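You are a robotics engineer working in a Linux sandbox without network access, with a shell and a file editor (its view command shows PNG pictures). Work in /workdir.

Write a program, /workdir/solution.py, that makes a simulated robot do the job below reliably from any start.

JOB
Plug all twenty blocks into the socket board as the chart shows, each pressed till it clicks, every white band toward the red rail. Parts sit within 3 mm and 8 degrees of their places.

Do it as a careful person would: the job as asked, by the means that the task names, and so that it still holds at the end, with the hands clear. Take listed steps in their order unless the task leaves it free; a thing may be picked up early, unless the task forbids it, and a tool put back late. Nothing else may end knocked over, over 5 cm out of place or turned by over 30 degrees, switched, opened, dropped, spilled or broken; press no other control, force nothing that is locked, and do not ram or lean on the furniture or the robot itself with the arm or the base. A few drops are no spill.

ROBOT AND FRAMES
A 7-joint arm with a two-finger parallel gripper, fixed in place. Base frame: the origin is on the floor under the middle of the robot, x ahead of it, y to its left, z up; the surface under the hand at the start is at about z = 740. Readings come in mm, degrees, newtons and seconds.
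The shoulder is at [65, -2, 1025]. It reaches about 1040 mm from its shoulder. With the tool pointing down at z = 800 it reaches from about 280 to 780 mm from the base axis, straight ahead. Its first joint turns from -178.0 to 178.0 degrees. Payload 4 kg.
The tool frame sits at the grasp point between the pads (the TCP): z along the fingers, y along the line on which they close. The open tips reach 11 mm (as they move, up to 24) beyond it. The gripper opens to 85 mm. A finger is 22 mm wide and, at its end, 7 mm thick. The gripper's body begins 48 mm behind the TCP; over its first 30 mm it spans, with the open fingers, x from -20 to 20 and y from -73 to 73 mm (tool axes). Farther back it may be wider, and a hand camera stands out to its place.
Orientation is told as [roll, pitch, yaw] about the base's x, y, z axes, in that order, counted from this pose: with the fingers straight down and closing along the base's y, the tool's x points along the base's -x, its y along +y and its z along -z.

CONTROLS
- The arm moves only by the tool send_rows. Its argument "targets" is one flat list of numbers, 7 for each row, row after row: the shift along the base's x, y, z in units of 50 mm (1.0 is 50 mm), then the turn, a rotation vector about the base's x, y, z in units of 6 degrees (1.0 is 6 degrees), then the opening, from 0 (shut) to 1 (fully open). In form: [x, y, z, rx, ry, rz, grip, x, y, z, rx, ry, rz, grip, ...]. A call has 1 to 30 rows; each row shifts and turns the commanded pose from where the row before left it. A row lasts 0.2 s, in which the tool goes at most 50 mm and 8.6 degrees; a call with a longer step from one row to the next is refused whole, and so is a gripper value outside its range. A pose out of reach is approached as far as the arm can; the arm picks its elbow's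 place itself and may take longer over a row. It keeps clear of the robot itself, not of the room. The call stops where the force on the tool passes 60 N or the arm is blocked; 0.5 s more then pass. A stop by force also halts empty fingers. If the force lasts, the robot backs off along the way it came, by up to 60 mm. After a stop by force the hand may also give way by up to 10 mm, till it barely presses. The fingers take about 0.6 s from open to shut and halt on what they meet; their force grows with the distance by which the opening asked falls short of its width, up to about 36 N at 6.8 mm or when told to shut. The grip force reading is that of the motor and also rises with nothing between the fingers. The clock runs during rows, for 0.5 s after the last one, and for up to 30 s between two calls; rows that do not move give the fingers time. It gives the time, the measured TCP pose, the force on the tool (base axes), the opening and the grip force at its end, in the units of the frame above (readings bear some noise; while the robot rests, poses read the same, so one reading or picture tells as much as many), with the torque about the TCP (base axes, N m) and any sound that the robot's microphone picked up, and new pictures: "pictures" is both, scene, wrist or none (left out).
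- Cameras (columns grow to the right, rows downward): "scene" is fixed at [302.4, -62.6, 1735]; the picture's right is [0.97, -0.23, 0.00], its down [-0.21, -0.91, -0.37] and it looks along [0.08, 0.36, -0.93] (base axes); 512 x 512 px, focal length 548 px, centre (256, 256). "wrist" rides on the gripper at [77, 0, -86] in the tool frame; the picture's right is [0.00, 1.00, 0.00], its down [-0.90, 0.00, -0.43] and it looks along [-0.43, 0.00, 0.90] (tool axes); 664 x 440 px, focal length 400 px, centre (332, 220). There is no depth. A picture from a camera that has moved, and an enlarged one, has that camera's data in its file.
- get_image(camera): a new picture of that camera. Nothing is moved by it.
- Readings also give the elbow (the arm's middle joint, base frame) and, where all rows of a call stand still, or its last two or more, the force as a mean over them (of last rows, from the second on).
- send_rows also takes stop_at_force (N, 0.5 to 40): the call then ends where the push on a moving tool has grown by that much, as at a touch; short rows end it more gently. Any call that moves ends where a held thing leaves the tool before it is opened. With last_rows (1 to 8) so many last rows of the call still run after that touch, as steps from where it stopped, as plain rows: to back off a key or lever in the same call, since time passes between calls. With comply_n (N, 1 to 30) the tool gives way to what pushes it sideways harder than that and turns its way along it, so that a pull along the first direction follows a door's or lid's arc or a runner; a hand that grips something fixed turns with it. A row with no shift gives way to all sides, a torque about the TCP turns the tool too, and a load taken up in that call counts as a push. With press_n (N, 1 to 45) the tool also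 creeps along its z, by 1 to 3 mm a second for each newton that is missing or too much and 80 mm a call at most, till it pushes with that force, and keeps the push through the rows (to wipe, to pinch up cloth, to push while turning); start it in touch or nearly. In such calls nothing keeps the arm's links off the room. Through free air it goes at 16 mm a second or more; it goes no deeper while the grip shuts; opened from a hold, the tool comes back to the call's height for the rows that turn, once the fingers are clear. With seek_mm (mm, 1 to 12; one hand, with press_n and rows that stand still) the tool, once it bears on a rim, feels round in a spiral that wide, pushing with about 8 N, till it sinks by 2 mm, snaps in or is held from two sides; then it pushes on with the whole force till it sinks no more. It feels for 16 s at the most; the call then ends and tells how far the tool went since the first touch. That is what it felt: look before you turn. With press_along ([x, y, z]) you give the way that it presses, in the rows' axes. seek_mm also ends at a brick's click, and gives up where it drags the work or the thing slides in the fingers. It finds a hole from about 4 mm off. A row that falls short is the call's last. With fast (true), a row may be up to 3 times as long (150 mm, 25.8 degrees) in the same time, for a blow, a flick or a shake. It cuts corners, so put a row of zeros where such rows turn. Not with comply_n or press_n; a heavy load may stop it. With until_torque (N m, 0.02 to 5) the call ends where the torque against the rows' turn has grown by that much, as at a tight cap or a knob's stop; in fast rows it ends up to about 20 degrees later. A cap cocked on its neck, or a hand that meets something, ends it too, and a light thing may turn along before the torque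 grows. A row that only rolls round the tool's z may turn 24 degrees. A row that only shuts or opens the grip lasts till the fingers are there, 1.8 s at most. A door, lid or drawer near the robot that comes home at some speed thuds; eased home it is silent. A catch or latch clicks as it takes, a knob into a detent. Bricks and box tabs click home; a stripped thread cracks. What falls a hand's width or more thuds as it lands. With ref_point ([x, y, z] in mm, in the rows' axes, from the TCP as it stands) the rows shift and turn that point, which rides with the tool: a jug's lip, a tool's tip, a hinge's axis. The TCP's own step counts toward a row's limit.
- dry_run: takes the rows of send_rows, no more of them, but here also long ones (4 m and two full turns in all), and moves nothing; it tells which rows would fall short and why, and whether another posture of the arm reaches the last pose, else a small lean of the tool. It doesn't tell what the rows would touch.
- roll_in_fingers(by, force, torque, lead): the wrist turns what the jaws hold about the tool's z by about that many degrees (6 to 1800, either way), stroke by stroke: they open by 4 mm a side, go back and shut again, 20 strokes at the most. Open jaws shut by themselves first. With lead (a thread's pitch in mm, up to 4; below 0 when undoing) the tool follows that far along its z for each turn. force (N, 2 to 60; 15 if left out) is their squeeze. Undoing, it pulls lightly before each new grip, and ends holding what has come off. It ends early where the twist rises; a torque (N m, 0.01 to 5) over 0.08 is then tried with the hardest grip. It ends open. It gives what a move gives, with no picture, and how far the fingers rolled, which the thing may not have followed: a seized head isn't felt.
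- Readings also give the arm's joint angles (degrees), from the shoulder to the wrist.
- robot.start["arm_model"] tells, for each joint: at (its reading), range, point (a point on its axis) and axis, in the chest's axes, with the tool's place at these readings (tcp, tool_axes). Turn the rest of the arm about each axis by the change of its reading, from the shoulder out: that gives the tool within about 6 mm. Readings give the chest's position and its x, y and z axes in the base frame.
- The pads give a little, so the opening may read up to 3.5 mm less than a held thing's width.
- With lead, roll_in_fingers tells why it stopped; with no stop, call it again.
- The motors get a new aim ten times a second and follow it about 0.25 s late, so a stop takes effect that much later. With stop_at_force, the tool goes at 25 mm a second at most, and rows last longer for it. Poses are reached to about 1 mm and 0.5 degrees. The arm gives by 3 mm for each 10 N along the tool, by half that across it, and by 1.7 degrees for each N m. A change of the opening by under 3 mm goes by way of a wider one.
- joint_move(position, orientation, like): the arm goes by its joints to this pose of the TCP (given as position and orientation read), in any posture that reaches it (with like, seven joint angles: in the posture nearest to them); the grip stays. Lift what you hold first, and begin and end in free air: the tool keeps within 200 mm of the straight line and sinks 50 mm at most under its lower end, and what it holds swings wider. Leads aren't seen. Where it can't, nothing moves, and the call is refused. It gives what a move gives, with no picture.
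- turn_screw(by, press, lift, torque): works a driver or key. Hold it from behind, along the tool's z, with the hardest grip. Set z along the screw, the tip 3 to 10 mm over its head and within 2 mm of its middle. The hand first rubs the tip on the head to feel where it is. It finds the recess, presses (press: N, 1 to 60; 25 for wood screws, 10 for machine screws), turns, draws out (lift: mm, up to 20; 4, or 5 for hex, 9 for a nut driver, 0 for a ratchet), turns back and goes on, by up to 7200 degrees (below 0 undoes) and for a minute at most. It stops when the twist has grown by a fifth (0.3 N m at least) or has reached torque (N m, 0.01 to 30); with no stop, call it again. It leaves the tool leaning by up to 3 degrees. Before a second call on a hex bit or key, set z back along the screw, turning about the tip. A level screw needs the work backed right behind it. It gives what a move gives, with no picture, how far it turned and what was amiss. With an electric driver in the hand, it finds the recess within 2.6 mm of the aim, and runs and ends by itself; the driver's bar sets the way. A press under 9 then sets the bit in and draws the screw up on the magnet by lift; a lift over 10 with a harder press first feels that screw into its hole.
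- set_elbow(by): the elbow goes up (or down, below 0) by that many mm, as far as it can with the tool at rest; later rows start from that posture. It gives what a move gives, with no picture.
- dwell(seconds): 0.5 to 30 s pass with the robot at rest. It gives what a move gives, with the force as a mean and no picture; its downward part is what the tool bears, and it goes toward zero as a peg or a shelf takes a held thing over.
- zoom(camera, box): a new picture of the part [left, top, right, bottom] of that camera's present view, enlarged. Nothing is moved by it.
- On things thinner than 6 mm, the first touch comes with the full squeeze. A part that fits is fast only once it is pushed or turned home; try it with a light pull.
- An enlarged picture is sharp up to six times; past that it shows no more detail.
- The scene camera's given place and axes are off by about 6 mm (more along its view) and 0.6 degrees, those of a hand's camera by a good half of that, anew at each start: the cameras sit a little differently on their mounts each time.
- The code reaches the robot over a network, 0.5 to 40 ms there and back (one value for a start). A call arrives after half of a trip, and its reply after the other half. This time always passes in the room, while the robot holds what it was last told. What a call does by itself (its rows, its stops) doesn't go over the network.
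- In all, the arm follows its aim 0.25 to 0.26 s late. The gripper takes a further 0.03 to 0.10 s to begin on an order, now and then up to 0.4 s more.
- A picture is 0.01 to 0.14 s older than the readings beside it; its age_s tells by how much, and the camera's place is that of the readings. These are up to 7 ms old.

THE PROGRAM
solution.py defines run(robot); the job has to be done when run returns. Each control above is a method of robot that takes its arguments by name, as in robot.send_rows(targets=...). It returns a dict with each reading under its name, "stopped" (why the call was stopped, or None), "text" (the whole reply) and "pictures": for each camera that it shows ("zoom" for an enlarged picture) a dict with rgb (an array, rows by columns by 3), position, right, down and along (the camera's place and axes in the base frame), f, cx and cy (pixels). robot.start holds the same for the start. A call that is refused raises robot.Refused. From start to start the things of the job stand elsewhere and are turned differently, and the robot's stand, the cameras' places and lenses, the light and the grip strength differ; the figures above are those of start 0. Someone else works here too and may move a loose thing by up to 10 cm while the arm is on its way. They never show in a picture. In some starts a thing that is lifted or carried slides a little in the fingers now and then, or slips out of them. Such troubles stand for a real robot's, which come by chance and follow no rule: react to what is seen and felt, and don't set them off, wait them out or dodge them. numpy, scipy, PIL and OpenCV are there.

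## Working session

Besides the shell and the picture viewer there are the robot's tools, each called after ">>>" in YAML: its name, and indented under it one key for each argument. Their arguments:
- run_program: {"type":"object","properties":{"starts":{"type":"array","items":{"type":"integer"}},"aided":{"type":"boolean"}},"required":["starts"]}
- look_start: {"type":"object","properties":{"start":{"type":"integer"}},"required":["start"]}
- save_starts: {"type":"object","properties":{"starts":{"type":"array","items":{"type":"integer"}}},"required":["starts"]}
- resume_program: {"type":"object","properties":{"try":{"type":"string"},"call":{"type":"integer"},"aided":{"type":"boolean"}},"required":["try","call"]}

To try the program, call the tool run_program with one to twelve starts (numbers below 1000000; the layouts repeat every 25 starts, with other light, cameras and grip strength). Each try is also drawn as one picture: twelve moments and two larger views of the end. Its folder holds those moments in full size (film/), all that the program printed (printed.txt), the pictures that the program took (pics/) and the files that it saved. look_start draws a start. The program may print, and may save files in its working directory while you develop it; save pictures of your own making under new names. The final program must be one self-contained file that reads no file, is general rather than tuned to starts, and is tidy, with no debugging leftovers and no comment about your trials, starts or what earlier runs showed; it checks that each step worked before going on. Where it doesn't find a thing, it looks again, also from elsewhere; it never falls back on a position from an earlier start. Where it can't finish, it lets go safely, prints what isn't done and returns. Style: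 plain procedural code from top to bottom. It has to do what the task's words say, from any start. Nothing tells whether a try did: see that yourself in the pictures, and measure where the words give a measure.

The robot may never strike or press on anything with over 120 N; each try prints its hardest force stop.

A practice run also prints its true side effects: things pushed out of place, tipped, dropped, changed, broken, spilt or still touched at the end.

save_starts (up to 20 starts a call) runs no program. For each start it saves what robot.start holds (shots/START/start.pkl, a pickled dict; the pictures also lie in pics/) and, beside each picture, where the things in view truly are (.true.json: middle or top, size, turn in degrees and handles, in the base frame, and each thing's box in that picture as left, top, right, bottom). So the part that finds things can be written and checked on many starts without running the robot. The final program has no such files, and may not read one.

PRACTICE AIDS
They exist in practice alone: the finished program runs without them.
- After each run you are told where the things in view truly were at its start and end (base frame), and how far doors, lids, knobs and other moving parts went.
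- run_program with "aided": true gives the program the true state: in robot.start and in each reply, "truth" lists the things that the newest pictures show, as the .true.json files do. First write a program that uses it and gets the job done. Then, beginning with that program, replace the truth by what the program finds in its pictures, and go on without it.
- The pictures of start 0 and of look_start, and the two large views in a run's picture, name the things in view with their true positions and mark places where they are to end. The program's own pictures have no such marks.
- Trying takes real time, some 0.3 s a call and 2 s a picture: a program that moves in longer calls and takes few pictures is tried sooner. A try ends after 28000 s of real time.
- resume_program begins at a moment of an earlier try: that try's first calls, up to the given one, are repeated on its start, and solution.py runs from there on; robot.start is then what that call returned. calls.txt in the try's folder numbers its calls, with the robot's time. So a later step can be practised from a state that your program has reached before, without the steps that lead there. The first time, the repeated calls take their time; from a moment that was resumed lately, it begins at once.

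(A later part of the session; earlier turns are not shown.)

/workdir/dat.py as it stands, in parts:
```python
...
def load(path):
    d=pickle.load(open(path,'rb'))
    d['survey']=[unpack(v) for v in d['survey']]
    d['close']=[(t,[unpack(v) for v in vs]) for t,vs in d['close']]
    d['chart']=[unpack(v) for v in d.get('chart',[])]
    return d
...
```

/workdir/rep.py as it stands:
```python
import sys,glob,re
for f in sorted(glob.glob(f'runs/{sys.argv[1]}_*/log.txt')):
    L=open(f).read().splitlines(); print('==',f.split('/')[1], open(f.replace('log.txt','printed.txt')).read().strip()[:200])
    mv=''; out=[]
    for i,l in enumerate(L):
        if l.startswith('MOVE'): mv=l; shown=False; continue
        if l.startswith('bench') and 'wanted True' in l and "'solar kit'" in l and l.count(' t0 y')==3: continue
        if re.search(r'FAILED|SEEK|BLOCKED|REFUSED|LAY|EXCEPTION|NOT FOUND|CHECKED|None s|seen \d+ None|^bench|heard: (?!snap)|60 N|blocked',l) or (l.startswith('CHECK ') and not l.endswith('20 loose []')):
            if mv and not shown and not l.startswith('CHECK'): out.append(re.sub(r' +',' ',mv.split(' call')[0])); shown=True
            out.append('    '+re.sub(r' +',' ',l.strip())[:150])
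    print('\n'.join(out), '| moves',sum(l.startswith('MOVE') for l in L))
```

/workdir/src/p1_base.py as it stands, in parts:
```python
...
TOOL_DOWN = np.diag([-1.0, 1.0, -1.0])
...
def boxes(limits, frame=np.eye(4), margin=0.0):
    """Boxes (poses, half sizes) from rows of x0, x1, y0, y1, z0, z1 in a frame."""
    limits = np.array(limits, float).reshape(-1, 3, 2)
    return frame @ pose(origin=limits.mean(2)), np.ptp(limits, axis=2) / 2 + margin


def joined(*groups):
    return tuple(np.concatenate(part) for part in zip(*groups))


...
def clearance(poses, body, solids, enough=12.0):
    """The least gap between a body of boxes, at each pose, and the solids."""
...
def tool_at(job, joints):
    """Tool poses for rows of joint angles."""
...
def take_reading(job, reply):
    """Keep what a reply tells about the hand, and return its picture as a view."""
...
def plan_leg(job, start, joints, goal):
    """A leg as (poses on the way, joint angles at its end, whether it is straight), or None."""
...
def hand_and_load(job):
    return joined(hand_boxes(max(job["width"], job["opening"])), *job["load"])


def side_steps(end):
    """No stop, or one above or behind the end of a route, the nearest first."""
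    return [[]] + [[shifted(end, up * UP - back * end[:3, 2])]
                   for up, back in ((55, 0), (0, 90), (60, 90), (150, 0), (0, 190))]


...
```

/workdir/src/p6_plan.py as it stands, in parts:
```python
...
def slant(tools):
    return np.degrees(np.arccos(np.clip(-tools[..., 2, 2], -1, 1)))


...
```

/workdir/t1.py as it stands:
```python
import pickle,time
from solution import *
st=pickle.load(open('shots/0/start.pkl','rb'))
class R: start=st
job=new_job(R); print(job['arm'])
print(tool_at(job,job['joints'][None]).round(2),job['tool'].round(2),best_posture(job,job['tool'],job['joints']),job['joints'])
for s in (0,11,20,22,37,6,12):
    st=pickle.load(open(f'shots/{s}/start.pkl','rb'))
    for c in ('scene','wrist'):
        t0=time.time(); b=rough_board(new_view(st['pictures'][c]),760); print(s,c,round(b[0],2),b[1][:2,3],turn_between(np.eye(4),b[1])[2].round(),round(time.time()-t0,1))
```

```bash
cd /workdir; cat src/p8_work.py
```

```text
# ---------------------------------------------------------------- taking and plugging a block

HELD_VIEW = [200, 180, 464, 400]


def hover_over(job, tool, way):
    """The pose back along a way from which the hand and its load pass over all blocks."""
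    lowest = clearance(tool, hand_and_load(job), TABLE, 100.0)[0]
    return shifted(tool, way * max((TRAVEL_HEIGHT - lowest) / way[2], 35))


def feel_to(job, goal, step=5.0, force=5.0):
    """Move slowly, stopping at a touch; tell whether nothing was met."""
    go_straight(job, goal, step, stop_at_force=force)
    return not job["stopped"]


def settle(job, goal, within):
    """Correct the tool's pose till it is close to a goal."""
    for _ in range(4):
        off = miss(job, goal)
        if off < within or not feel_to(job, line_between(job["tool"], goal, 10)[6 if off < 1.5 else 9], 2.0):
            break
    return miss(job, goal) < 2 * within


def ease_off(job):
    """Give way till the hand barely presses."""
    for _ in range(2):
        if length(job["force"]) > 4:
            send(job, [np.r_[unit(job["force"]) * min(length(job["force"]) / 2.5, 8), 0, 0, 0]])


def let_go(job, opening, way):
    """Open the hand and draw it back."""
    ease_off(job)
    set_opening(job, opening)
    job["load"] = []
    go_straight(job, hover_over(job, job["tool"], way), 12.0)


def hold(job, block, grip):
    job["load"] = [block_boxes(block["kind"], inverse(grip))]
    return grip


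def cross_lines(kind, axis):
    """A block's edges and band borders along one of its axes: their middles and the faces beside them."""
    signs = np.insert(grid((-1, 1), (-1, 1)), axis, 0, 1)
    points = signs * (BODY - BEVEL)
    if KINDS[kind][4] and axis != 1:
        sides = signs[signs[:, 1] > 0] * (1, 0, 1)
        return np.vstack([points, sides * BODY + (0, BAND_START, 0)]), np.vstack([signs, sides])
    return points, signs


def edge_profile(view, width):
    """For each direction in the plane between the pads, how much of an edge runs there from pad to pad."""
    angles = np.arange(5.0, 65.0, 0.04)
    eye = placed(inverse(view["tool"]), view["camera"][None, :3, 3])[0]
    ways = np.c_[-np.sin(np.radians(angles)), 0 * angles, np.cos(np.radians(angles))]
    points = eye * (1, 0, 1) + 130 * ways[:, None] + np.linspace(-0.45, 0.45, 24)[:, None] * (0, width, 0)
    colours = sample(view["rgb"].astype(np.float32), project(view, placed(view["tool"], points.reshape(-1, 3))))
    colours = np.log(colours.reshape(len(angles), 6, 4, 3).mean(2) + 15)
    rise = 5 * gaussian_filter(colours, (2, 0, 0), order=(1, 0, 0))
    slope = length(rise) + length(rise - rise.mean(2, keepdims=True))
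    peaks = (slope == maximum_filter(slope, (7, 1))) * slope ** 2 / (slope ** 2 + 0.07 ** 2)
    spread = np.exp(-(np.arange(-12, 13) / 5.5) ** 2)
    return angles, np.max([np.roll(peaks, shift - 12, 0) * part for shift, part in enumerate(spread)], 0).mean(1)


def seen_grip(job, block, view, grip, trust):
    """How the fingers hold a block, from a view of it; None if it doesn't show.

    The trust is in the grip known so far: how little (mm) the block may have shifted sideways and downward.
    """
    kind, tool = block["kind"], view["tool"]
    axis = np.abs(grip[:3, 1]).argmax()
    points, signs = cross_lines(kind, axis)
    angles, profile = edge_profile(view, 2 * BODY[axis])
    held, eye = inverse(grip), placed(inverse(tool), view["camera"][None, :3, 3])[0]
    along = unit((held[:3, 3] - eye) * (1, 0, 1))
    shifts = grid(np.arange(-14, 14.1, 0.2), np.arange(-12, 12.1, 0.75)) @ [np.cross(along, (0, 1, 0)), along]
    moved = shifts @ tool[:3, :3].T
    doubt = (0.25 * np.log1p((length(moved[:, :2]) / trust[0]) ** 2)
             + 0.25 * np.log1p((moved[:, 2] / np.where(moved[:, 2] < 0, trust[1], min(trust))) ** 2))
    best = (-np.inf, 0.0, held)
    for angle in 3 * np.sinh(np.arange(-3.6, 3.7, 0.1)):
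        turned = pose(turn_about(1, angle) @ held[:3, :3], held[:3, 3])
        local_eye = placed(inverse(turned), eye[None])[0]
        facing = np.where(signs == 0, -1, (signs * local_eye - BODY) / length(local_eye))
        weights = np.clip(facing.max(1) / 0.2, 0, 1)
        ways = placed(turned, points) + shifts[:, None] - eye
        shown = np.interp(np.degrees(np.arctan2(-ways[..., 0], ways[..., 2])), angles, profile) @ weights
        scores = shown - 0.5 * weights.sum() - doubt - 0.25 * np.log1p((angle / (2 * trust[0])) ** 2)
        if scores.max() > best[0]:
            best = (scores.max(), shown[scores.argmax()] / weights.sum(), shifted(turned, shifts[scores.argmax()]))
    view["clear"][3:-3, 3:-3] = 255
    skew = (1.0 if axis == 0 else 3.0) * trust[0]
    found, share = fit_edges([view], tool @ best[2], part_box(kind), boxes([]), (1.5, 1.0, 0.6),
                             leeway(tool @ best[2], tool, (0.15, 1, 0.15, skew, 0.3, skew)))
    return inverse(found) @ tool if best[1] > 0.45 and share > 0.35 else None


def take(job, block):
    """Check that a block is still there, grip it and lift it; return the grip, or None with the hand empty."""
    plan = block["plan"]
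    way, relative = plan["way"], inverse(block["pose"]) @ plan["tool"]
    set_opening(job, plan["opening"])
    if not travel(job, hover_over(job, plan["tool"], way)):
        return None
    spreads = (3, 3, 0.1, 0.2, 0.2, 6) if np.abs(block["pose"][2, :3]).max() > 0.9999 else (2, 2, 0.7, 2, 2, 3)
    found = refit(job, block, [send(job, [np.zeros(6)], pictures="wrist")], spreads)
    if found is None:
        return None
    block["pose"], goal = found, found @ relative
    goal = raised(goal, max(1.2 - clearance(goal, hand_boxes(plan["width"]), TABLE)[0], 0))
    before = shifted(goal, 18 * way)
    if feel_to(job, before) and settle(job, before, 0.9):
        feel_to(job, goal, 3.0, 4.0)
    if miss(job, goal) < 3.5:
        ease_off(job)
        settle(job, goal, 1.0)
        grip = plan["grip"] @ inverse(goal) @ job["tool"]
        grip[:3, 3] -= grip[:3, 1] * (grip[:3, 1] @ grip[:3, 3])
        set_opening(job, 0)
        if plan["width"] - 5 < job["width"] < plan["span"] + 4:
            hold(job, block, grip)
            view = go_straight(job, hover_over(job, job["tool"], way), 10.0, picture=True)
            if not load_lost(job):
                seen = seen_grip(job, block, view, grip, (0.7 if plan["span"] == plan["width"] else 3, 3))
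                return hold(job, block, grip if seen is None else seen)
    let_go(job, plan["opening"], way)
    return None


def push_in(job, goal, seek):
    """Push a held block's pins down to a tool pose; tell how far it stays above it."""
    if seek:
        feel_to(job, raised(job["tool"], -7), 1.0, 3.0)
        down = (-job["bench"][:3, 2]).tolist()
        send(job, [np.zeros(6)] * 2, press_n=12, seek_mm=4, press_along=down)
    else:
        feel_to(job, raised(job["tool"], goal[2, 3] - 3 - job["tool"][2, 3]), 2.0, 7.0)
    return job["tool"][2, 3] - goal[2, 3]


def set_down(job, block, grip, place):
    """Line a held block up over a place and lower it; return the grip and how that ended."""
    goal, plug = place["goal"], place["cell"] is not None
    height, trust = 4 + PIN_LENGTH * upright(goal), (0.7, 3)
    if not feel_to(job, raised(goal @ grip, height + 2)):
        return grip, "blocked"
    for attempt in range(3):
        view = take_reading(job, job["robot"].zoom(camera="wrist", box=HELD_VIEW))
        seen = None if load_lost(job) else seen_grip(job, block, view, grip, trust)
        if seen is not None:
            grip = hold(job, block, seen)
        if load_lost(job) or np.isinf(put_costs(job, block, (goal @ grip)[None], place["width"])[0][0]):
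            return grip, "blocked"
        settle(job, raised(goal @ grip, height), 0.7)
        job["heard"] = ""
        if not upright(goal):
            feel_to(job, raised(job["tool"], -height - 3), 1.5, 2.5)
            return grip, "done"
        left = push_in(job, goal @ grip, attempt > 0)
        if plug and left < 9 and "snap" not in job["heard"]:
            send(job, [np.zeros(6)] * 5, press_n=20, press_along=(-job["bench"][:3, 2]).tolist())
            left = job["tool"][2, 3] - (goal @ grip)[2, 3]
        if "snap" in job["heard"] if plug else left < 5:
            return grip, "done"
        if abs(left - PIN_LENGTH) < 6:
            grip, trust = inverse(raised(job["tool"] @ inverse(grip), PIN_LENGTH - left)) @ job["tool"], (3, 0.7)
        ease_off(job)
        go_straight(job, raised(job["tool"], (goal @ grip)[2, 3] + height + 2 - job["tool"][2, 3]), 5.0)
        if left < 2:
            return grip, "refused"
    return grip, "blocked"


def deliver(job, block, grip):
    """Carry a held block to the best place for it and leave it there; tell whether that worked."""
    for attempt in range(5):
        place = best_put(job, block, destinations(job, block), grip[None], round(job["width"]), np.zeros(1))
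        if place is None:
            break
        tool, outcome = place["goal"] @ grip, "blocked"
        if travel(job, hover_over(job, tool, UP)):
            grip, outcome = set_down(job, block, grip, place)
        if load_lost(job):
            return False
        if outcome == "done":
            if place["cell"] is None:
                spot = np.r_[(job["tool"] @ inverse(grip))[:2, 3], place["goal"][2, 3]]
                job["loose"].append({"kind": block["kind"], "pose": pose(place["goal"][:3, :3], spot)})
                job["parked"].append(block["kind"])
            else:
                job["plugged"].append({"kind": block["kind"], "pose": place["goal"], "cell": place["cell"]})
            let_go(job, place["release"], UP)
            return True
        job["tried"].append(tool)
        job["refused"] += [place["cell"]] * (outcome == "refused")
        go_straight(job, hover_over(job, job["tool"], UP), 10.0)
    lay_down(job, block, grip)
    return False


def lay_down(job, block, grip):
    """Lay a held block on a free spot just as it is held."""
    spots = grid(np.arange(-180, 261, 20), np.arange(-160, 141, 20), [0])
    axes = camera_over(job, 0, 0, 0, 0, 0)[:3, :3]
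    tools = pose(axes, spots)
    tools = raised(tools, 100 - clearance(raised(tools, 100), hand_and_load(job), TABLE, 200.0))
    tools = np.concatenate([tools, raised(tools, RACK_TOP)])
    room = clearance(tools, hand_and_load(job), joined(other_blocks(job, block), *job["tall"].values()), 40.0)
    under = clearance(raised(tools, 1.0), hand_and_load(job), job["supports"], 20.0)
    on_table = np.arange(len(tools)) < len(spots)
    on_rack = point_gaps(tools[:, :3, 3] * (1, 1, 0), job["fixed"]["racks"]).min(1) < 1
    scores = np.where(on_table, np.minimum(room, 2 * under), np.where(on_rack & (under > 0), room - 10, -np.inf))
    for tool in tools[np.argsort(0.02 * length(tools[:, :2, 3]) - scores)[:6]]:
        if travel(job, hover_over(job, tool, UP)) or load_lost(job):
            break
    feel_to(job, raised(job["tool"], -job["tool"][2, 3]), 3.0, 3.0)
    let_go(job, job["width"] + 12, UP)


def move_block(job, block):
    """Take a block to its cell or to a rack; where that fails, look where the blocks now are."""
    plan, start = block["plan"], block["pose"][:3, 3]
    grip = take(job, block)
    forget(job, block)
    if grip is None:
        job["tried"].append(plan["tool"])
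        look_again(job, start, 115)
    elif not deliver(job, block, grip):
        job["load"], place = [], job["tool"][:3, 3]
        go_straight(job, hover_over(job, job["tool"], UP), 12.0)
        look_again(job, place, 115)


def run(robot):
    job = new_job(robot)
    unfound = learn_bench(job)
    if unfound:
        print(f"Not done: {unfound} was not found, so no block is plugged in.")
        return
    moves = 0
    for height in (360, 310, 390, None):
        while moves < 70 and (block := next_block(job)):
            move_block(job, block)
            moves += 1
        check_board(job)
        if len(job["plugged"]) == len(CELLS) or height is None:
            break
        if missing_kinds(job):
            search_bench(job, survey(job, height))
    travel(job, job["home"])
    left = missing_kinds(job) + [block["kind"] for block in job["loose"]]
    if left:
        print("Not done: these blocks are not plugged in: " + ", ".join(left))
```

```bash
cd /workdir; cat build.sh; cat > d1.py <<'E'
import pickle,sys,numpy as np
import solution_core as S
np.set_printoptions(suppress=True,linewidth=200,precision=1)
for d in ('runs/014_start112','runs/014_start121'):
    job=pickle.load(open(d+'/state01.pkl','rb'))
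    print(d,job['joints'],job['tool'][:3,3],S.slant(job['tool']),'home',job['home'][:3,3], job['arm']['range'].tolist())
    print('fk',S.tool_at(job,job['joints'][None])[0][:3,3])
    body=S.hand_and_load(job); tall=S.joined(S.boxes([]),*job['tall'].values())
    print('floor',S.clearance(job['tool'],body,S.TABLE,100.),S.clearance(job['tool'],body,tall))
    for st in S.side_steps(job['tool'])[1:]+[[job['home']]]:
        leg=S.plan_leg(job,job['tool'],job['joints'],st[0])
        print(None if leg is None else (leg[1],leg[2],S.clearance(leg[0],body,S.TABLE,100.).min(),S.clearance(leg[0],body,tall,15.).min()))
E
cat src/p[0-9]*.py > solution_core.py; python d1.py; grep -n "joints" runs/014_start112/calls.txt | head -5; sed -n 66,82p runs/014_start112/calls.txt | cut -c1-200
```

```text
cat src/p[0-9]*.py "$@" > solution.py
runs/014_start112 [-15.3  48.3 -42.3  93.3  30.3  37.8 -12.2] [163.5 -29.7  90.2] 17.065651799415075 home [ -8.6 -31.2 259. ] [[-175.0, 175.0], [-126.0, 126.0], [-175.0, 175.0], [2.0, 145.0], [-175.0, 175.0], [-117.0, 117.0], [-175.0, 175.0]]
fk [167.4 -24.6  83.6]
floor [68.7] [12.]
(array([  9.7,  35.2,   0. ,  91.4, -18.6,  43.4,  25.7]), False, np.float64(60.23378865775672), np.float64(15.0))
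(array([  7.3,  30.9,   0. ,  92.7, -18.1,  46.9,  27. ]), False, np.float64(62.10670316697378), np.float64(15.0))
(array([  7.3,  27. ,   0. ,  87.1, -15.9,  56. ,  23.4]), False, np.float64(62.10670316697378), np.float64(15.0))
(array([  9.7,  28.9,   0. ,  83. , -15.1,  57.5,  20.2]), False, np.float64(62.10670316697378), np.float64(15.0))
(array([  4.5,  22.9,   0. ,  86.6, -15.6,  61.1,  24.9]), False, np.float64(62.10670316697378), np.float64(15.0))
(array([ 35.8,  13. ,   0. , 106.9,   4.6,  34.8,  -9.3]), False, np.float64(62.10670316697378), np.float64(15.0))
runs/014_start121 [  41.8   60.8  -73.7  132.7  114.8   65.2 -108.7] [-243.3 -107.1   82.6] 33.79999999999998 home [  0.1 -32.4 259. ] [[-175.0, 175.0], [-126.0, 126.0], [-175.0, 175.0], [2.0, 145.0], [-175.0, 175.0], [-117.0, 117.0], [-175.0, 175.0]]
fk [-250.8 -100.    71.9]
floor [67.5] [12.]
(array([ 87.8,  21.7,   0. , 131.6, -45. ,  -9.2,  34.8]), False, np.float64(-10.50837413739707), np.float64(15.0))
(array([ 90.1,  14. ,   0. , 138.3, -56. ,  -9.4,  43.9]), False, np.float64(-4.50256514242594), np.float64(15.0))
(array([ 90.1,   4.5,   0. , 132.4,  37.8,  12.7, -48.8]), False, np.float64(19.757811756013623), np.float64(15.0))
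(array([ 87.8,   8.7,   0. , 123.4,  24.2,  16. , -33.1]), False, np.float64(15.443613567428493), np.float64(15.0))
(array([ 94.1,  -5.9,   0. , 136.7,  31.3,  19.4, -44.9]), False, np.float64(29.850580363751437), np.float64(15.0))
(array([ 53.6,   5.8,   0. , 115.8,   6.5,  33.3, -13. ]), False, np.float64(21.09075885120869), np.float64(15.0))
66 108.9 s send_rows
67 110.4 s send_rows
68 113.3 s send_rows
69 114.0 s send_rows
70 119.4 s send_rows
71 120.1 s send_rows
72 141.6 s send_rows
73 144.4 s send_rows
74 145.2 s send_rows
75 146.4 s send_rows
76 147.1 s send_rows
77 149.2 s send_rows
78 150.6 s send_rows
79 151.8 s send_rows
80 152.5 s send_rows
81 154.1 s send_rows
82 156.1 s send_rows
```

```bash
cd /workdir; python rep.py 014 > o1.txt; awk '/^== /{s=$2} s=="014_start113"||s=="014_start120"' o1.txt | cut -c1-170 | uniq | awk '/travel FAILED/{n++; if(n>6) next} !/travel FAILED/{n=0} {print}' | head -90
```

```text
== 014_start113 Not done: these blocks are not plugged in: link
MOVE 2 power resistor [-268.3 -183.3 9. ] t90 y-135 c4.4/6.0 w34/47 tw0 60>30 cell 6
    TAKE FAILED
    travel FAILED [-369.5 -262.6 192.9] t163 y-77 calls 1 119.7 [ 108.8 43.5 0.9 114. 61.8 68. -156.9]
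MOVE 23 link [202.7 275.5 23. ] t0 y170 c11.2/17.7 w18/45 tw24 63>60 cell None
    travel FAILED [-204.7 23.2 113.3] t119 y-91 calls 0 489.1 [ 0.2 84. -45.7 31.6 -18.2 38.6 68.9]
MOVE 24 link [-151.8 41.3 25. ] t0 y-180 c1.4/1.7 w18/31 tw0 0>0 cell 14
    travel FAILED [-151.8 41.3 91.5] t180 y-90 calls 0 60.8 [ 8.7 92. -78.8 127.2 -20.9 -88.5 82.7]
    TAKE FAILED
    travel FAILED [-270.4 -8.4 192.9] t163 y-92 calls 0 159.7 [ 8.7 92. -78.8 127.2 -20.9 -88.5 82.7]
    travel FAILED [-270.1 -43.3 179. ] t152 y-94 calls 0 161.7 [ 8.7 92. -78.8 127.2 -20.9 -88.5 82.7]
    travel FAILED [-270.8 28.6 199.2] t170 y-90 calls 0 161.3 [ 8.7 92. -78.8 127.2 -20.9 -88.5 82.7]
    travel FAILED [-150.7 -77.7 192.4] t146 y-89 calls 0 143.5 [ 8.7 92. -78.8 127.2 -20.9 -88.5 82.7]
    travel FAILED [-151. -39.3 213.4] t158 y-89 calls 0 138.2 [ 8.7 92. -78.8 127.2 -20.9 -88.5 82.7]
    travel FAILED [-150.7 -77.7 192.4] t146 y-89 calls 0 143.5 [ 8.7 92. -78.8 127.2 -20.9 -88.5 82.7]
    NOT FOUND ['link']
    CHECK 19 loose []
    travel FAILED [-120.7 -21.6 179.4] t163 y-106 calls 0 104.9 [ 8.7 92. -78.8 127.2 -20.9 -88.5 82.7]
    travel FAILED [-128.1 -52.9 165.8] t152 y-108 calls 0 109.8 [ 8.7 92. -78.8 127.2 -20.9 -88.5 82.7]
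    travel FAILED [-112.8 11.7 186.1] t170 y-104 calls 0 104.8 [ 8.7 92. -78.8 127.2 -20.9 -88.5 82.7]
    travel FAILED [ -26.2 -110.9 178.3] t146 y-103 calls 0 203.9 [ 8.7 92. -78.8 127.2 -20.9 -88.5 82.7]
    travel FAILED [-18.1 -76.4 198.5] t158 y-103 calls 0 199.2 [ 8.7 92. -78.8 127.2 -20.9 -88.5 82.7]
    travel FAILED [ -26.2 -110.9 178.3] t146 y-103 calls 0 203.9 [ 8.7 92. -78.8 127.2 -20.9 -88.5 82.7]
    NOT FOUND ['link']
    CHECKED 19 call 513 t 944.6 real 650 cpu 67
    travel FAILED [-261. -202.1 249.3] t155 y-74 calls 0 296.1 [ 8.7 92. -78.8 127.2 -20.9 -88.5 82.7]
    travel FAILED [-255. -223.6 258.7] t167 y-74 calls 0 315.5 [ 8.7 92. -78.8 127.2 -20.9 -88.5 82.7]
    travel FAILED [-267.4 -179.3 244.8] t143 y-74 calls 0 279.2 [ 8.7 92. -78.8 127.2 -20.9 -88.5 82.7]
    travel FAILED [-249.2 -244.1 273.8] t180 y-74 calls 0 338.1 [ 8.7 92. -78.8 127.2 -20.9 -88.5 82.7]
    travel FAILED [-260.2 -241.9 249.3] t155 y-73 calls 0 327.0 [ 8.7 92. -78.8 127.2 -20.9 -88.5 82.7]
    travel FAILED [-253.6 -263.2 258.7] t167 y-73 calls 0 346.9 [ 8.7 92. -78.8 127.2 -20.9 -88.5 82.7]
    NOT FOUND ['link']
    CHECK 19 loose []
    travel FAILED [-120.7 -21.6 179.4] t163 y-106 calls 0 104.9 [ 8.7 92. -78.8 127.2 -20.9 -88.5 82.7]
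    travel FAILED [-128.1 -52.9 165.8] t152 y-108 calls 0 109.8 [ 8.7 92. -78.8 127.2 -20.9 -88.5 82.7]
    travel FAILED [-112.8 11.7 186.1] t170 y-104 calls 0 104.8 [ 8.7 92. -78.8 127.2 -20.9 -88.5 82.7]
    travel FAILED [ -26.2 -110.9 178.3] t146 y-103 calls 0 203.9 [ 8.7 92. -78.8 127.2 -20.9 -88.5 82.7]
    travel FAILED [-18.1 -76.4 198.5] t158 y-103 calls 0 199.2 [ 8.7 92. -78.8 127.2 -20.9 -88.5 82.7]
    travel FAILED [ -26.2 -110.9 178.3] t146 y-103 calls 0 203.9 [ 8.7 92. -78.8 127.2 -20.9 -88.5 82.7]
    NOT FOUND ['link']
    CHECKED 19 call 515 t 968.6 real 681 cpu 90
    travel FAILED [-261. -202.1 199.3] t155 y-74 calls 0 272.5 [ 8.7 92. -78.8 127.2 -20.9 -88.5 82.7]
    travel FAILED [-255. -223.6 208.7] t167 y-74 calls 0 291.9 [ 8.7 92. -78.8 127.2 -20.9 -88.5 82.7]
    travel FAILED [-267.4 -179.3 194.8] t143 y-74 calls 0 254.9 [ 8.7 92. -78.8 127.2 -20.9 -88.5 82.7]
    travel FAILED [-249.2 -244.1 223.8] t180 y-74 calls 0 313.8 [ 8.7 92. -78.8 127.2 -20.9 -88.5 82.7]
    travel FAILED [-260.2 -241.9 199.3] t155 y-73 calls 0 305.8 [ 8.7 92. -78.8 127.2 -20.9 -88.5 82.7]
    travel FAILED [-253.6 -263.2 208.7] t167 y-73 calls 0 325.6 [ 8.7 92. -78.8 127.2 -20.9 -88.5 82.7]
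    NOT FOUND ['link']
    CHECK 19 loose []
    travel FAILED [-120.7 -21.6 179.4] t163 y-106 calls 0 104.9 [ 8.7 92. -78.8 127.2 -20.9 -88.5 82.7]
    travel FAILED [-128.1 -52.9 165.8] t152 y-108 calls 0 109.8 [ 8.7 92. -78.8 127.2 -20.9 -88.5 82.7]
    travel FAILED [-112.8 11.7 186.1] t170 y-104 calls 0 104.8 [ 8.7 92. -78.8 127.2 -20.9 -88.5 82.7]
    travel FAILED [ -26.2 -110.9 178.3] t146 y-103 calls 0 203.9 [ 8.7 92. -78.8 127.2 -20.9 -88.5 82.7]
    travel FAILED [-18.1 -76.4 198.5] t158 y-103 calls 0 199.2 [ 8.7 92. -78.8 127.2 -20.9 -88.5 82.7]
    travel FAILED [ -26.2 -110.9 178.3] t146 y-103 calls 0 203.9 [ 8.7 92. -78.8 127.2 -20.9 -88.5 82.7]
    NOT FOUND ['link']
    CHECKED 19 call 517 t 994.2 real 717 cpu 114
    travel FAILED [-261. -202.1 279.3] t155 y-74 calls 0 313.3 [ 8.7 92. -78.8 127.2 -20.9 -88.5 82.7]
    travel FAILED [-255. -223.6 288.7] t167 y-74 calls 0 332.6 [ 8.7 92. -78.8 127.2 -20.9 -88.5 82.7]
    travel FAILED [-267.4 -179.3 274.8] t143 y-74 calls 0 296.9 [ 8.7 92. -78.8 127.2 -20.9 -88.5 82.7]
    travel FAILED [-249.2 -244.1 303.8] t180 y-74 calls 0 355.4 [ 8.7 92. -78.8 127.2 -20.9 -88.5 82.7]
    travel FAILED [-260.2 -241.9 279.3] t155 y-73 calls 0 342.7 [ 8.7 92. -78.8 127.2 -20.9 -88.5 82.7]
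    travel FAILED [-253.6 -263.2 288.7] t167 y-73 calls 0 362.5 [ 8.7 92. -78.8 127.2 -20.9 -88.5 82.7]
    NOT FOUND ['link']
    CHECK 19 loose []
    travel FAILED [-120.7 -21.6 179.4] t163 y-106 calls 0 104.9 [ 8.7 92. -78.8 127.2 -20.9 -88.5 82.7]
    travel FAILED [-128.1 -52.9 165.8] t152 y-108 calls 0 109.8 [ 8.7 92. -78.8 127.2 -20.9 -88.5 82.7]
    travel FAILED [-112.8 11.7 186.1] t170 y-104 calls 0 104.8 [ 8.7 92. -78.8 127.2 -20.9 -88.5 82.7]
    travel FAILED [ -26.2 -110.9 178.3] t146 y-103 calls 0 203.9 [ 8.7 92. -78.8 127.2 -20.9 -88.5 82.7]
    travel FAILED [-18.1 -76.4 198.5] t158 y-103 calls 0 199.2 [ 8.7 92. -78.8 127.2 -20.9 -88.5 82.7]
    travel FAILED [ -26.2 -110.9 178.3] t146 y-103 calls 0 203.9 [ 8.7 92. -78.8 127.2 -20.9 -88.5 82.7]
    NOT FOUND ['link']
    CHECKED 19 call 519 t 1017.1 real 748 cpu 135
    travel FAILED [ -7.2 -31.6 259. ] t154 y-103 calls 0 229.6 [ 8.7 92. -78.8 127.2 -20.9 -88.5 82.7] | moves 24
== 014_start120 Not done: these blocks are not plugged in: resistor
MOVE 7 toggle [-257.6 -47. 23. ] t0 y144 c1.1/1.5 w18/31 tw0 0>0 cell 8
    push SEEK [-0. 0.3 20.4 0.2 -0.2 -0.2] left 1.5 [0.2 0.5 0.7] heard: snap
MOVE 12 resistor [-178.1 -19.2 26. ] t90 y-0 c4.7/6.6 w34/47 tw0 38>52 cell 1
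    refit resistor 1 [77] None s0.88 p-0.39 e0.70
    TAKE FAILED
    NOT FOUND ['resistor']
MOVE 16 toggle [-123.7 -169.6 23. ] t0 y173 c1.6/2.0 w18/31 tw0 0>0 cell 0
    push SEEK [-0.3 -0.3 19.5 -0.1 -0.1 0. ] left 0.6 [-1.6 1.3 0.3] heard: snap
MOVE 19 link [278.3 66.4 23. ] t0 y-118 c2.3/3.3 w18/31 tw0 30>30 cell 14
    travel FAILED [ 41.9 -37.8 113.4] t150 y90 calls 1 255.2 [26. 69.3 2. 19.8 27.5 95.3 83.3]
    travel FAILED [ 42.1 -12.2 113.4] t150 y-90 calls 0 257.2 [ 25.7 72.4 2.8 6.4 27.7 104.2 88.4]
    travel FAILED [ 41.9 -37.8 113.4] t150 y90 calls 0 273.8 [ 25.7 72.4 4.9 2.2 26.3 107.3 90.5]
    travel FAILED [ 42.1 -12.2 113.4] t150 y-90 calls 0 267.4 [ 25.7 71.9 5.8 1.8 25.5 107.9 90.9]
    travel FAILED [151.8 -32.2 113.4] t150 y90 calls 0 199.8 [ 25.9 70.9 7.5 2.2 24. 108.2 91.2]
    LAY DOWN
```

```bash
cd /workdir; grep -n -A22 "^MOVE 19 link" runs/014_start120/log.txt | cut -c1-190; grep -n -A32 "^MOVE 4 capac" runs/014_start122/log.txt | cut -c1-190; grep -i refus runs/014_start12[02]/calls.txt | head -5
```

```text
373:MOVE 19 link [278.3  66.4  23. ] t0 y-118 c2.3/3.3 w18/31 tw0 30>30 cell 14 call 444 t 780.2 real 576 cpu 61
374-      open 31.0 30.6 [1.1 0.1 0.8]
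375-    refit link 1 [101] [ 0.1  0.   0.   0.   0.  -0.4] s0.84 p0.08 e0.48
376-      feel 30.2 -> [-0.  -0.1  1.6 -0.  -0.2  0.3] [-0.2  0.1 -0.2] True
377-      feel 1.5 -> [ 0.  -0.1 -1.4 -0.1  0.3 -0.2] [-0.1 -0.6  0.3] True
378-      feel 0.8 -> [ 0.   0.2  1.2  0.  -0.3 -0.2] [-0.1 -0.4  0.5] True
379-      feel 18.7 -> [ 0.7 -0.2 -1.4 -0.  -0.2  0.2] [ 0.4 -0.1  0.1] True
380-      feel 1.4 -> [-0.1  0.2  0.5 -0.1  0.3  0.2] [0.5 0.2 0.1] True
381-      open 0.0 18.1 [ 0.7  1.  -0.7]
382-    seen 102 [-0.1  0.  -0.2  0.1  0.3  0. ] [0.74] (0.7, 3)
383-      joints [ 21.  29.   0. 121.  99. -12. 102.] [26.  69.3  2.  19.8 27.5 95.3 83.3] 255.2
384-      joints [  21.   22.    0.  118.  -44.   17. -117.] [26.  69.3  2.  19.8 27.5 95.3 83.3] 248.9
385-      joints [  18.   15.    0.  123.  -42.   20. -116.] [26.  69.3  2.  19.8 27.5 95.3 83.3] 273.0
386-    travel FAILED [ 41.9 -37.8 113.4] t150 y90 calls 1 255.2 [26.  69.3  2.  19.8 27.5 95.3 83.3]
387-      joints [ 33.  64.   0.  42.   6. 103.  12.] [ 25.7  72.4   2.8   6.4  27.7 104.2  88.4] 257.2
388-      joints [ 33.  62.   0.  37.   6. 111.  13.] [ 25.7  72.4   2.8   6.4  27.7 104.2  88.4] 243.5
389-      joints [ 35.  13.   0. 107.   3.  35.  -5.] [ 25.7  72.4   2.8   6.4  27.7 104.2  88.4] 299.4
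390-    travel FAILED [ 42.1 -12.2 113.4] t150 y-90 calls 0 257.2 [ 25.7  72.4   2.8   6.4  27.7 104.2  88.4]
391-      joints [ 21.  29.   0. 121.  99. -12. 102.] [ 25.7  72.4   4.9   2.2  26.3 107.3  90.5] 273.8
392-      joints [  21.   22.    0.  118.  -44.   17. -117.] [ 25.7  72.4   4.9   2.2  26.3 107.3  90.5] 256.3
393-      joints [  18.   15.    0.  123.  -42.   20. -116.] [ 25.7  72.4   4.9   2.2  26.3 107.3  90.5] 274.9
394-    travel FAILED [ 41.9 -37.8 113.4] t150 y90 calls 0 273.8 [ 25.7  72.4   4.9   2.2  26.3 107.3  90.5]
395-      joints [ 33.  64.   0.  42.   6. 103.  12.] [ 25.7  71.9   5.8   1.8  25.5 107.9  90.9] 267.4
87:MOVE 4 capacitor [-178.4  -76.1   26. ] t90 y0 c5.1/6.1 w34/47 tw0 60>30 cell 18 call 163 t 340.8 real 322 cpu 43
88-      open 47.0 46.8 [ 0.5 -1.3  0.5]
89-    refit capacitor 1 [55] [-0.3  0.5 -0.   0.   0.  -0. ] s0.76 p0.88 e0.86
90-      feel 28.4 -> [ 0.9  0.5 -0.1 -0.   0.1 -0.3] [-0.3 -0.1  0. ] True
91-      feel 0.7 -> [-0.5 -0.5  0.3 -0.   0.1 -0.1] [-0.4  0.1 -0.3] True
92-      feel 18.2 -> [-0.3  2.  -0.2  0.   0.1  0.3] [-0.4  0.5 -0.5] True
93-      feel 1.9 -> [-0.  -1.  -0.3  0.   0.1  0.2] [-0.9 -0.3  0.5] True
94-      open 0.0 34.3 [0.3 0.7 1.1]
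95-    seen 56 [-0.3 -0.1 -0.7  0.1  0.3  0.3] [0.74] (0.7, 3)
96-    travel FAILED [ 68.1 -24.9 112. ] t150 y-0 calls 0 234.0 [ -0.1  72.4 -59.9 112.3   5.5 -13.8  69.5]
97-      joints [49. 46.  0. 71. 19. 87. 36.] [ 25.4  28.7  -2.3 119.4  84.8 -49.4 -37.3] 170.7
98-      joints [49. 50.  0. 74. 19. 81. 33.] [ 25.4  22.2  -2.5 115.6  93.3 -49.2 -50.8] 236.1
99-      joints [49. 50.  0. 74. 19. 81. 33.] [ 25.7  16.5  -1.9 110.8 101.9 -51.  -64.3] 279.6
100-    travel FAILED [ 68.1 -24.9 112. ] t150 y-0 calls 3 279.6 [ 25.7  16.5  -1.9 110.8 101.9 -51.  -64.3]
101-      joints [49. 50.  0. 74. 19. 81. 33.] [ 26.   13.5  -1.4 107.  106.8 -52.9 -72.6] 310.3
102-      joints [49. 46.  0. 71. 19. 87. 36.] [ 26.   13.5  -1.4 107.  106.8 -52.9 -72.6] 264.5
103-      joints [49. 50.  0. 74. 19. 81. 33.] [ 26.5  10.1  -0.6 100.4 113.4 -56.7 -84. ] 357.8
104-    travel FAILED [ 68.1 -24.9 112. ] t150 y-0 calls 1 357.8 [ 26.5  10.1  -0.6 100.4 113.4 -56.7 -84. ]
105-      joints [ 46.  38.   0. 100. -49.  28. -94.] [ 26.8   8.7  -0.3  95.4 116.8 -59.5 -90.8] 361.0
106-      joints [  46.   33.    0.   97.  -39.   34. -105.] [ 26.8   8.7  -0.3  95.4 116.8 -59.5 -90.8] 306.8
107-      joints [ 46.  38.   0. 100. -49.  28. -94.] [  27.5    7.4    0.1   86.9  121.5  -63.9 -100.6] 413.8
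108-    travel FAILED [-136.3  -77.1  112. ] t150 y-180 calls 1 413.8 [  27.5    7.4    0.1   86.9  121.5  -63.9 -100.6]
109-      joints [ 51.  35.   0. 108. -56.  22. -91.] [  27.6    7.3    0.5   80.7  123.8  -67.6 -106.4] 452.8
110-      joints [  51.   29.    0.  105.  -42.   28. -107.] [  27.6    7.3    0.5   80.7  123.8  -67.6 -106.4] 398.9
111-      joints [ 51.  35.   0. 108. -56.  22. -91.] [  27.9    8.2    1.    69.5  126.6  -73.7 -115.1] 506.3
112-    travel FAILED [-136.2 -137.1  112. ] t150 y-180 calls 1 506.3 [  27.9    8.2    1.    69.5  126.6  -73.7 -115.1]
113-  LAY DOWN
114-      joints [ 30.  29.   0. 107.   0.  44.   7.] [  28.1    9.6    1.4   61.3  127.8  -78.  -120.7] 576.9
115-      joints [ 30.  24.   0. 103.   0.  53.   7.] [  28.1    9.6    1.4   61.3  127.8  -78.  -120.7] 526.6
116-      joints [ 30.  29.   0. 107.   0.  44.   7.] [  28.5   13.6    2.1   44.7  128.8  -85.8 -130.5] 629.8
117-    travel FAILED [140. -40. 115.] t180 y-53 calls 1 629.8 [  28.5   13.6    2.1   44.7  128.8  -85.8 -130.5]
118-      joints [ 32.  28.   0. 110.   0.  42.   5.] [  28.5   13.6    2.1   44.7  128.8  -85.8 -130.5] 628.9
119-      joints [ 32.  22.   0. 106.   0.  52.   5.] [  28.5   13.6    2.1   44.7  128.8  -85.8 -130.5] 577.8
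```

```bash
cd /workdir; sed -n 440,462p runs/014_start120/calls.txt | tr '\n' ';'; echo; sed -n 160,180p runs/014_start122/calls.txt | tr '\n' ';'; cat src/t1.py; cp solution.py sol_dev014.py
```

```text
440 773.7 s zoom;441 774.6 s send_rows;442 777.8 s send_rows;443 778.9 s send_rows;444 780.2 s send_rows;445 783.6 s send_rows;446 788.1 s joint_move;447 790.8 s send_rows;448 791.5 s send_rows;449 793.5 s send_rows;450 794.2 s send_rows;451 794.9 s send_rows;452 796.8 s send_rows;453 797.5 s send_rows;454 798.5 s send_rows;455 800.6 s send_rows;456 801.7 s send_rows;457 803.1 s send_rows;458 804.5 s send_rows;459 805.8 s send_rows;460 806.9 s send_rows;461 808.3 s send_rows;462 818.5 s send_rows;
160 336.9 s send_rows;161 338.4 s send_rows;162 339.4 s send_rows;163 340.8 s send_rows;164 342.0 s send_rows;165 344.4 s send_rows;166 345.1 s send_rows;167 346.9 s send_rows;168 347.6 s send_rows;169 349.6 s send_rows;170 350.4 s send_rows;171 351.8 s send_rows;172 353.8 s send_rows;173 355.4 s send_rows;174 362.1 s joint_move;175 363.1 s send_rows;176 364.1 s send_rows;177 365.5 s send_rows;178 366.6 s send_rows;179 368.0 s send_rows;180 369.3 s send_rows;
import pickle
np.set_printoptions(suppress=True,linewidth=200,precision=1)
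def run(robot):
    job=pickle.load(open('/workdir/runs/012_start0/job.pkl','rb')); job['robot']=robot
    job['opening']=0
    take_reading(job,robot.send_rows(targets=[0,0,0,0,0,0,0]))
    print(job['joints'],job['tool'][:3,3],job['width'])
    for q in ([33,33,0,111,-38,50,-49],[33,27,0,108,-34,58,-56],[33,27,0,108,-34,58,50],[33,33,0,111,-38,50,-49]):
        q=np.array(q,float); goal=tool_at(job,q[None])[0]; target=job['bench']@goal
        part=np.linspace(0,1,11)[:,None]; print('path',tool_at(job,(1-part)*job['joints']+part*q)[::2,:3,3].round().tolist())
        angles = Rotation.from_matrix(target[:3, :3] @ TOOL_DOWN).as_euler("xyz", degrees=True)
        try:
            r=robot.joint_move(position=target[:3, 3].tolist(), orientation=angles.tolist(), like=q.tolist()); take_reading(job,r); print('OK',job['joints'],r['text'][:200])
        except robot.Refused as e: print('REF',e)
```

```bash
cd /workdir; cat > src/t1.py <<'E'
import pickle
np.set_printoptions(suppress=True,linewidth=200,precision=1)
def run(robot):
    job=pickle.load(open('/workdir/runs/014_start120/job.pkl','rb')); job['robot']=robot
    job['opening']=0
    take_reading(job,robot.send_rows(targets=[0,0,0,0,0,0,0]))
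    print(job['joints'],job['tool'][:3,3],job['width'])
    def jm(q,like=True):
        q=np.array(q,float); goal=tool_at(job,q[None])[0]; target=job['bench']@goal
        part=np.linspace(0,1,11)[:,None]; print('to',q,'path',tool_at(job,(1-part)*job['joints']+part*q)[::2,:3,3].round().tolist())
        angles = Rotation.from_matrix(target[:3, :3] @ TOOL_DOWN).as_euler("xyz", degrees=True)
        try:
            r=robot.joint_move(position=target[:3, 3].tolist(), orientation=angles.tolist(), like=q.tolist()); take_reading(job,r); print('OK',job['joints'],r['text'][:100]); return True
        except robot.Refused as e: print('REF',e)
    q0=job['joints'].copy()
    jm([21,29,0,121,99,-12,102])
    jm([33,64,0,42,6,103,12])
    jm(q0+[0,-5,0,5,0,0,0])
    jm([35,13,0,107,3,35,-5])
    r=robot.set_elbow(by=100); print(r['text'][:400])
E
sh build.sh src/t1.py
```

```text
(no output)
```

>>> resume_program:
  try: "runs/014_start120"
  call: 456

```text
start 120: the program ran to its end; ended at 811 s after 6 calls; force stops 0; side effects: circuit link is still touched; picture: runs/015_start120/film.png
truly, at the start (base frame, mm): toggle block middle [295.0, 264.0, 763.0], turned -52.0 degrees; resistor block middle [641.0, 266.0, 749.0], turned -45.0 degrees; diode block middle [405.0, 542.0, 758.0], turned -176.0 degrees; red lamp block middle [469.0, 117.0, 761.0], turned -115.0 degrees; push button block middle [696.0, 124.0, 759.0], turned -13.0 degrees; link block middle [746.0, 147.0, 757.0], turned 18.0 degrees; power resistor block middle [335.0, 332.0, 762.0], turned -154.0 degrees; green lamp block middle [604.0, -39.0, 761.0], turned 78.0 degrees; toggle block middle [287.0, 446.0, 763.0], turned -81.0 degrees; dimmer block middle [383.0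, 183.0, 762.0], turned 33.0 degrees; resistor block middle [618.0, 79.0, 758.0], turned -51.0 degrees; yellow lamp block middle [234.0, 394.0, 761.0], turned 95.0 degrees; push button block middle [812.0, 217.0, 759.0], turned 42.0 degrees; diode block middle [322.0, 201.0, 758.0], turned -123.0 degrees; link block middle [670.0, 308.0, 757.0], turned 21.0 degrees; buzzer block middle [580.0, 205.0, 756.0], turned 146.0 degrees
truly, at the end (base frame, mm): toggle block middle [496.0, 409.0, 768.0], turned -45.0 degrees; resistor block middle [360.0, 412.0, 766.0], turned 134.0 degrees; diode block middle [425.0, 339.0, 763.0], turned -46.0 degrees; red lamp block middle [390.0, 303.0, 766.0], turned -45.0 degrees; push button block middle [525.0, 380.0, 764.0], turned 135.0 degrees; link block middle [732.0, 140.0, 916.0], turned 17.0 degrees; power resistor block middle [579.0, 255.0, 765.0], turned -45.0 degrees; toggle block middle [555.0, 350.0, 768.0], turned 135.0 degrees; dimmer block middle [520.0, 315.0, 767.0], turned 135.0 degrees; resistor block middle [460.0, 374.0, 763.0], turned 135.0 degrees; link block middle [490.0, 344.0, 763.0], turned -45.0 degrees; buzzer block middle [479.0, 214.0, 765.0], turned -44.0 degrees; power resistor block middle [455.0, 309.0, 765.0], turned -45.0 degrees; capacitor block middle [498.0, 454.0, 764.0], turned 126.0 degrees; bulb block middle [508.0, 185.0, 770.0], turned -45.0 degrees; red lead plug middle [743.0, 70.0, 746.0], turned -45.0 degrees
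[26.  69.3  1.7 19.7 28.  95.3 83.1] [265.3  73.2 170.2] 17.9
to [ 21.  29.   0. 121.  99. -12. 102.] path [[266.0, 73.0, 170.0], [339.0, 80.0, 198.0], [362.0, 95.0, 215.0], [319.0, 103.0, 202.0], [208.0, 70.0, 158.0], [44.0, -36.0, 113.0]]
REF it found no way there; nothing moved
to [ 33.  64.   0.  42.   6. 103.  12.] path [[266.0, 73.0, 170.0], [221.0, 63.0, 150.0], [175.0, 49.0, 135.0], [129.0, 32.0, 123.0], [83.0, 12.0, 116.0], [39.0, -9.0, 113.0]]
OK [ 32.6  64.2  -1.2  41.6   7.  103.4  11.5] t: 805.5
position: [522.2, 262.9, 853.7]
orientation: [-0.1, -29.8, -134.9]
wrist_force: [0.6, 1.2, 
to [26.  64.3  1.7 24.7 28.  95.3 83.1] path [[39.0, -9.0, 114.0], [83.0, 9.0, 123.0], [128.0, 26.0, 136.0], [173.0, 40.0, 155.0], [218.0, 51.0, 177.0], [262.0, 59.0, 204.0]]
OK [25.6 64.   0.6 25.1 28.9 95.1 83.1] t: 809.8
position: [728.7, 152.6, 944.6]
orientation: [-0.1, -29.7, -73.0]
wrist_force: [0.5, 0.1, -
to [ 35.  13.   0. 107.   3.  35.  -5.] path [[264.0, 58.0, 205.0], [218.0, 72.0, 222.0], [163.0, 69.0, 235.0], [103.0, 50.0, 246.0], [44.0, 15.0, 254.0], [-7.0, -33.0, 257.0]]
REF it found no way there; nothing moved
t: 810.6
position: [728.4, 152.6, 944.3]
orientation: [-0.2, -29.7, -73.1]
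wrist_force: [0.2, 1.1, -0.1]
wrist_torque: [0.0, -0.01, 0.0]
grip_width: 17.9
gripper_force: 43.2
joint angles: [25.6, 64.1, 0.6, 25.1, 28.9, 95.1, 83.1]
elbow: [404.4, 158.0, 1207.3]
out of reach, approached as far as the arm can: row 1
chest position: [0.1, -0.0, 1024.9]
chest axes: [[1.0, 0.0, 0.0], [0.0, 1.0, 0.0], [0.
```

```bash
cd /workdir; cat > src/t1.py <<'E'
import pickle,time
np.set_printoptions(suppress=True,linewidth=200,precision=1)
def run(robot):
    job=pickle.load(open('/workdir/runs/014_start120/job.pkl','rb')); job['robot']=robot
    job['opening']=0
    take_reading(job,robot.send_rows(targets=[0,0,0,0,0,0,0]))
    def jm(q,like=True):
        q=np.array(q,float); goal=tool_at(job,q[None])[0]; target=job['bench']@goal
        angles = Rotation.from_matrix(target[:3, :3] @ TOOL_DOWN).as_euler("xyz", degrees=True)
        q0=job['joints']; t=time.time()
        try:
            r=robot.joint_move(position=target[:3, 3].tolist(), orientation=angles.tolist(), **({'like':q.tolist()} if like else {})); take_reading(job,r); print('OK ',q0.round(),q.round(),like,job['joints'].round(),round(time.time()-t,1)); return True
        except robot.Refused as e: print('REF',q0.round(),q.round(),like,round(time.time()-t,1))
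    A=np.array([26,64.3,1.7,24.7,28,95.3,83.1]); H=np.array([35,13,0,107,3,35,-5.])
    jm(A)
    for f in (1,0.8,0.6,0.4,0.2):
        if jm(A+f*(H-A)): jm(A)
    if jm(H,False): jm(A)
    for f in (0.25,0.5,0.75,1): jm(A+f*(H-A))
    jm(A)
    for k in range(7):
        q=A.copy(); q[k]=H[k]
        if k in(0,4,6) and jm(q): jm(A)
    q=H.copy(); q[6]=A[6]
    if jm(q): jm(H)
E
sh build.sh src/t1.py
```

```text
(no output)
```

>>> resume_program:
  try: "runs/014_start120"
  call: 456

```text
start 120: the program ran to its end; ended at 873 s after 25 calls; force stops 0; side effects: circuit link is still touched; picture: runs/016_start120/film.png
truly, at the start (base frame, mm): toggle block middle [295.0, 264.0, 763.0], turned -52.0 degrees; resistor block middle [641.0, 266.0, 749.0], turned -45.0 degrees; diode block middle [405.0, 542.0, 758.0], turned -176.0 degrees; red lamp block middle [469.0, 117.0, 761.0], turned -115.0 degrees; push button block middle [696.0, 124.0, 759.0], turned -13.0 degrees; link block middle [746.0, 147.0, 757.0], turned 18.0 degrees; power resistor block middle [335.0, 332.0, 762.0], turned -154.0 degrees; green lamp block middle [604.0, -39.0, 761.0], turned 78.0 degrees; toggle block middle [287.0, 446.0, 763.0], turned -81.0 degrees; dimmer block middle [383.0, 183.0, 762.0], turned 33.0 degrees; resistor block middle [618.0, 79.0, 758.0], turned -51.0 degrees; yellow lamp block middle [234.0, 394.0, 761.0], turned 95.0 degrees; push button block middle [812.0, 217.0, 759.0], turned 42.0 degrees; diode block middle [322.0, 201.0, 758.0], turned -123.0 degrees; link block middle [670.0, 308.0, 757.0], turned 21.0 degrees; buzzer block middle [580.0, 205.0, 756.0], turned 146.0 degrees
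truly, at the end (base frame, mm): toggle block middle [496.0, 409.0, 768.0], turned -45.0 degrees; resistor block middle [360.0, 412.0, 766.0], turned 134.0 degrees; diode block middle [425.0, 339.0, 763.0], turned -46.0 degrees; red lamp block middle [390.0, 303.0, 766.0], turned -45.0 degrees; push button block middle [525.0, 380.0, 764.0], turned 135.0 degrees; link block middle [486.0, 286.0, 970.0], turned -58.0 degrees; power resistor block middle [579.0, 255.0, 765.0], turned -45.0 degrees; toggle block middle [555.0, 350.0, 768.0], turned 135.0 degrees; dimmer block middle [520.0, 315.0, 767.0], turned 135.0 degrees; resistor block middle [460.0, 374.0, 763.0], turned 135.0 degrees; yellow lamp block middle [449.0, 244.0, 766.0], turned -44.0 degrees; push button block middle [812.0, 217.0, 759.0], turned 42.0 degrees; diode block middle [549.0, 285.0, 763.0], turned -45.0 degrees; link block middle [490.0, 344.0, 763.0], turned -45.0 degrees; buzzer block middle [479.0, 214.0, 765.0], turned -44.0 degrees; light sensor block middle [614.0, 291.0, 762.0], turned 136.0 degrees
OK  [26. 69.  2. 20. 28. 95. 83.] [26. 64.  2. 25. 28. 95. 83.] True [26. 64.  2. 25. 28. 95. 83.] 0.5
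REF [26. 64.  2. 25. 28. 95. 83.] [ 35.  13.   0. 107.   3.  35.  -5.] True 0.2
OK  [26. 64.  2. 25. 28. 95. 83.] [33. 23.  0. 91.  8. 47. 13.] True [34. 23.  2. 90.  7. 47. 14.] 2.4
OK  [34. 23.  2. 90.  7. 47. 14.] [26. 64.  2. 25. 28. 95. 83.] True [26. 64.  4. 24. 26. 95. 84.] 2.4
OK  [26. 64.  4. 24. 26. 95. 84.] [31. 34.  1. 74. 13. 59. 30.] True [32. 34.  2. 74. 12. 59. 31.] 1.9
OK  [32. 34.  2. 74. 12. 59. 31.] [26. 64.  2. 25. 28. 95. 83.] True [26. 64.  3. 25. 27. 95. 83.] 1.7
OK  [26. 64.  3. 25. 27. 95. 83.] [30. 44.  1. 58. 18. 71. 48.] True [29. 44.  1. 58. 18. 71. 48.] 1.3
OK  [29. 44.  1. 58. 18. 71. 48.] [26. 64.  2. 25. 28. 95. 83.] True [26. 64.  3. 25. 27. 95. 83.] 1.3
OK  [26. 64.  3. 25. 27. 95. 83.] [28. 54.  1. 41. 23. 83. 65.] True [28. 54.  1. 42. 23. 83. 66.] 0.8
OK  [28. 54.  1. 42. 23. 83. 66.] [26. 64.  2. 25. 28. 95. 83.] True [26. 65.  3. 24. 27. 96. 84.] 0.9
OK  [26. 65.  3. 24. 27. 96. 84.] [ 35.  13.   0. 107.   3.  35.  -5.] False [ 52.  13.  21. 107.  -7.  36.   5.] 3.5
OK  [ 52.  13.  21. 107.  -7.  36.   5.] [26. 64.  2. 25. 28. 95. 83.] True [26. 64.  3. 25. 27. 95. 83.] 3.2
OK  [26. 64.  3. 25. 27. 95. 83.] [28. 51.  1. 45. 22. 80. 61.] True [28. 51.  1. 46. 22. 80. 61.] 0.9
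OK  [28. 51.  1. 46. 22. 80. 61.] [30. 39.  1. 66. 16. 65. 39.] True [30. 39.  1. 66. 15. 65. 39.] 1.0
OK  [30. 39.  1. 66. 15. 65. 39.] [33. 26.  0. 86.  9. 50. 17.] True [33. 26.  2. 87.  8. 50. 18.] 1.3
OK  [33. 26.  2. 87.  8. 50. 18.] [ 35.  13.   0. 107.   3.  35.  -5.] True [ 37.  13.   3. 107.   2.  35.  -3.] 1.1
REF [ 37.  13.   3. 107.   2.  35.  -3.] [26. 64.  2. 25. 28. 95. 83.] True 0.2
REF [ 37.  13.   3. 107.   2.  35.  -3.] [35. 64.  2. 25. 28. 95. 83.] True 0.2
OK  [ 37.  13.   3. 107.   2.  35.  -3.] [26. 64.  2. 25.  3. 95. 83.] True [26. 64.  2. 25.  3. 95. 83.] 3.0
OK  [26. 64.  2. 25.  3. 95. 83.] [26. 64.  2. 25. 28. 95. 83.] True [26. 64.  2. 24. 28. 95. 83.] 1.2
OK  [26. 64.  2. 24. 28. 95. 83.] [26. 64.  2. 25. 28. 95. -5.] True [27. 64.  6. 24. 25. 95. -4.] 2.3
OK  [27. 64.  6. 24. 25. 95. -4.] [26. 64.  2. 25. 28. 95. 83.] True [26. 64.  2. 25. 28. 95. 83.] 2.5
OK  [26. 64.  2. 25. 28. 95. 83.] [ 35.  13.   0. 107.   3.  35.  83.] True [ 33.  13.  -3. 107.   4.  35.  82.] 2.4
OK  [ 33.  13.  -3. 107.   4.  35.  82.] [ 35.  13.   0. 107.   3.  35.  -5.] True [ 37.  13.   2. 107.   2.  35.  -4.] 3.3
```

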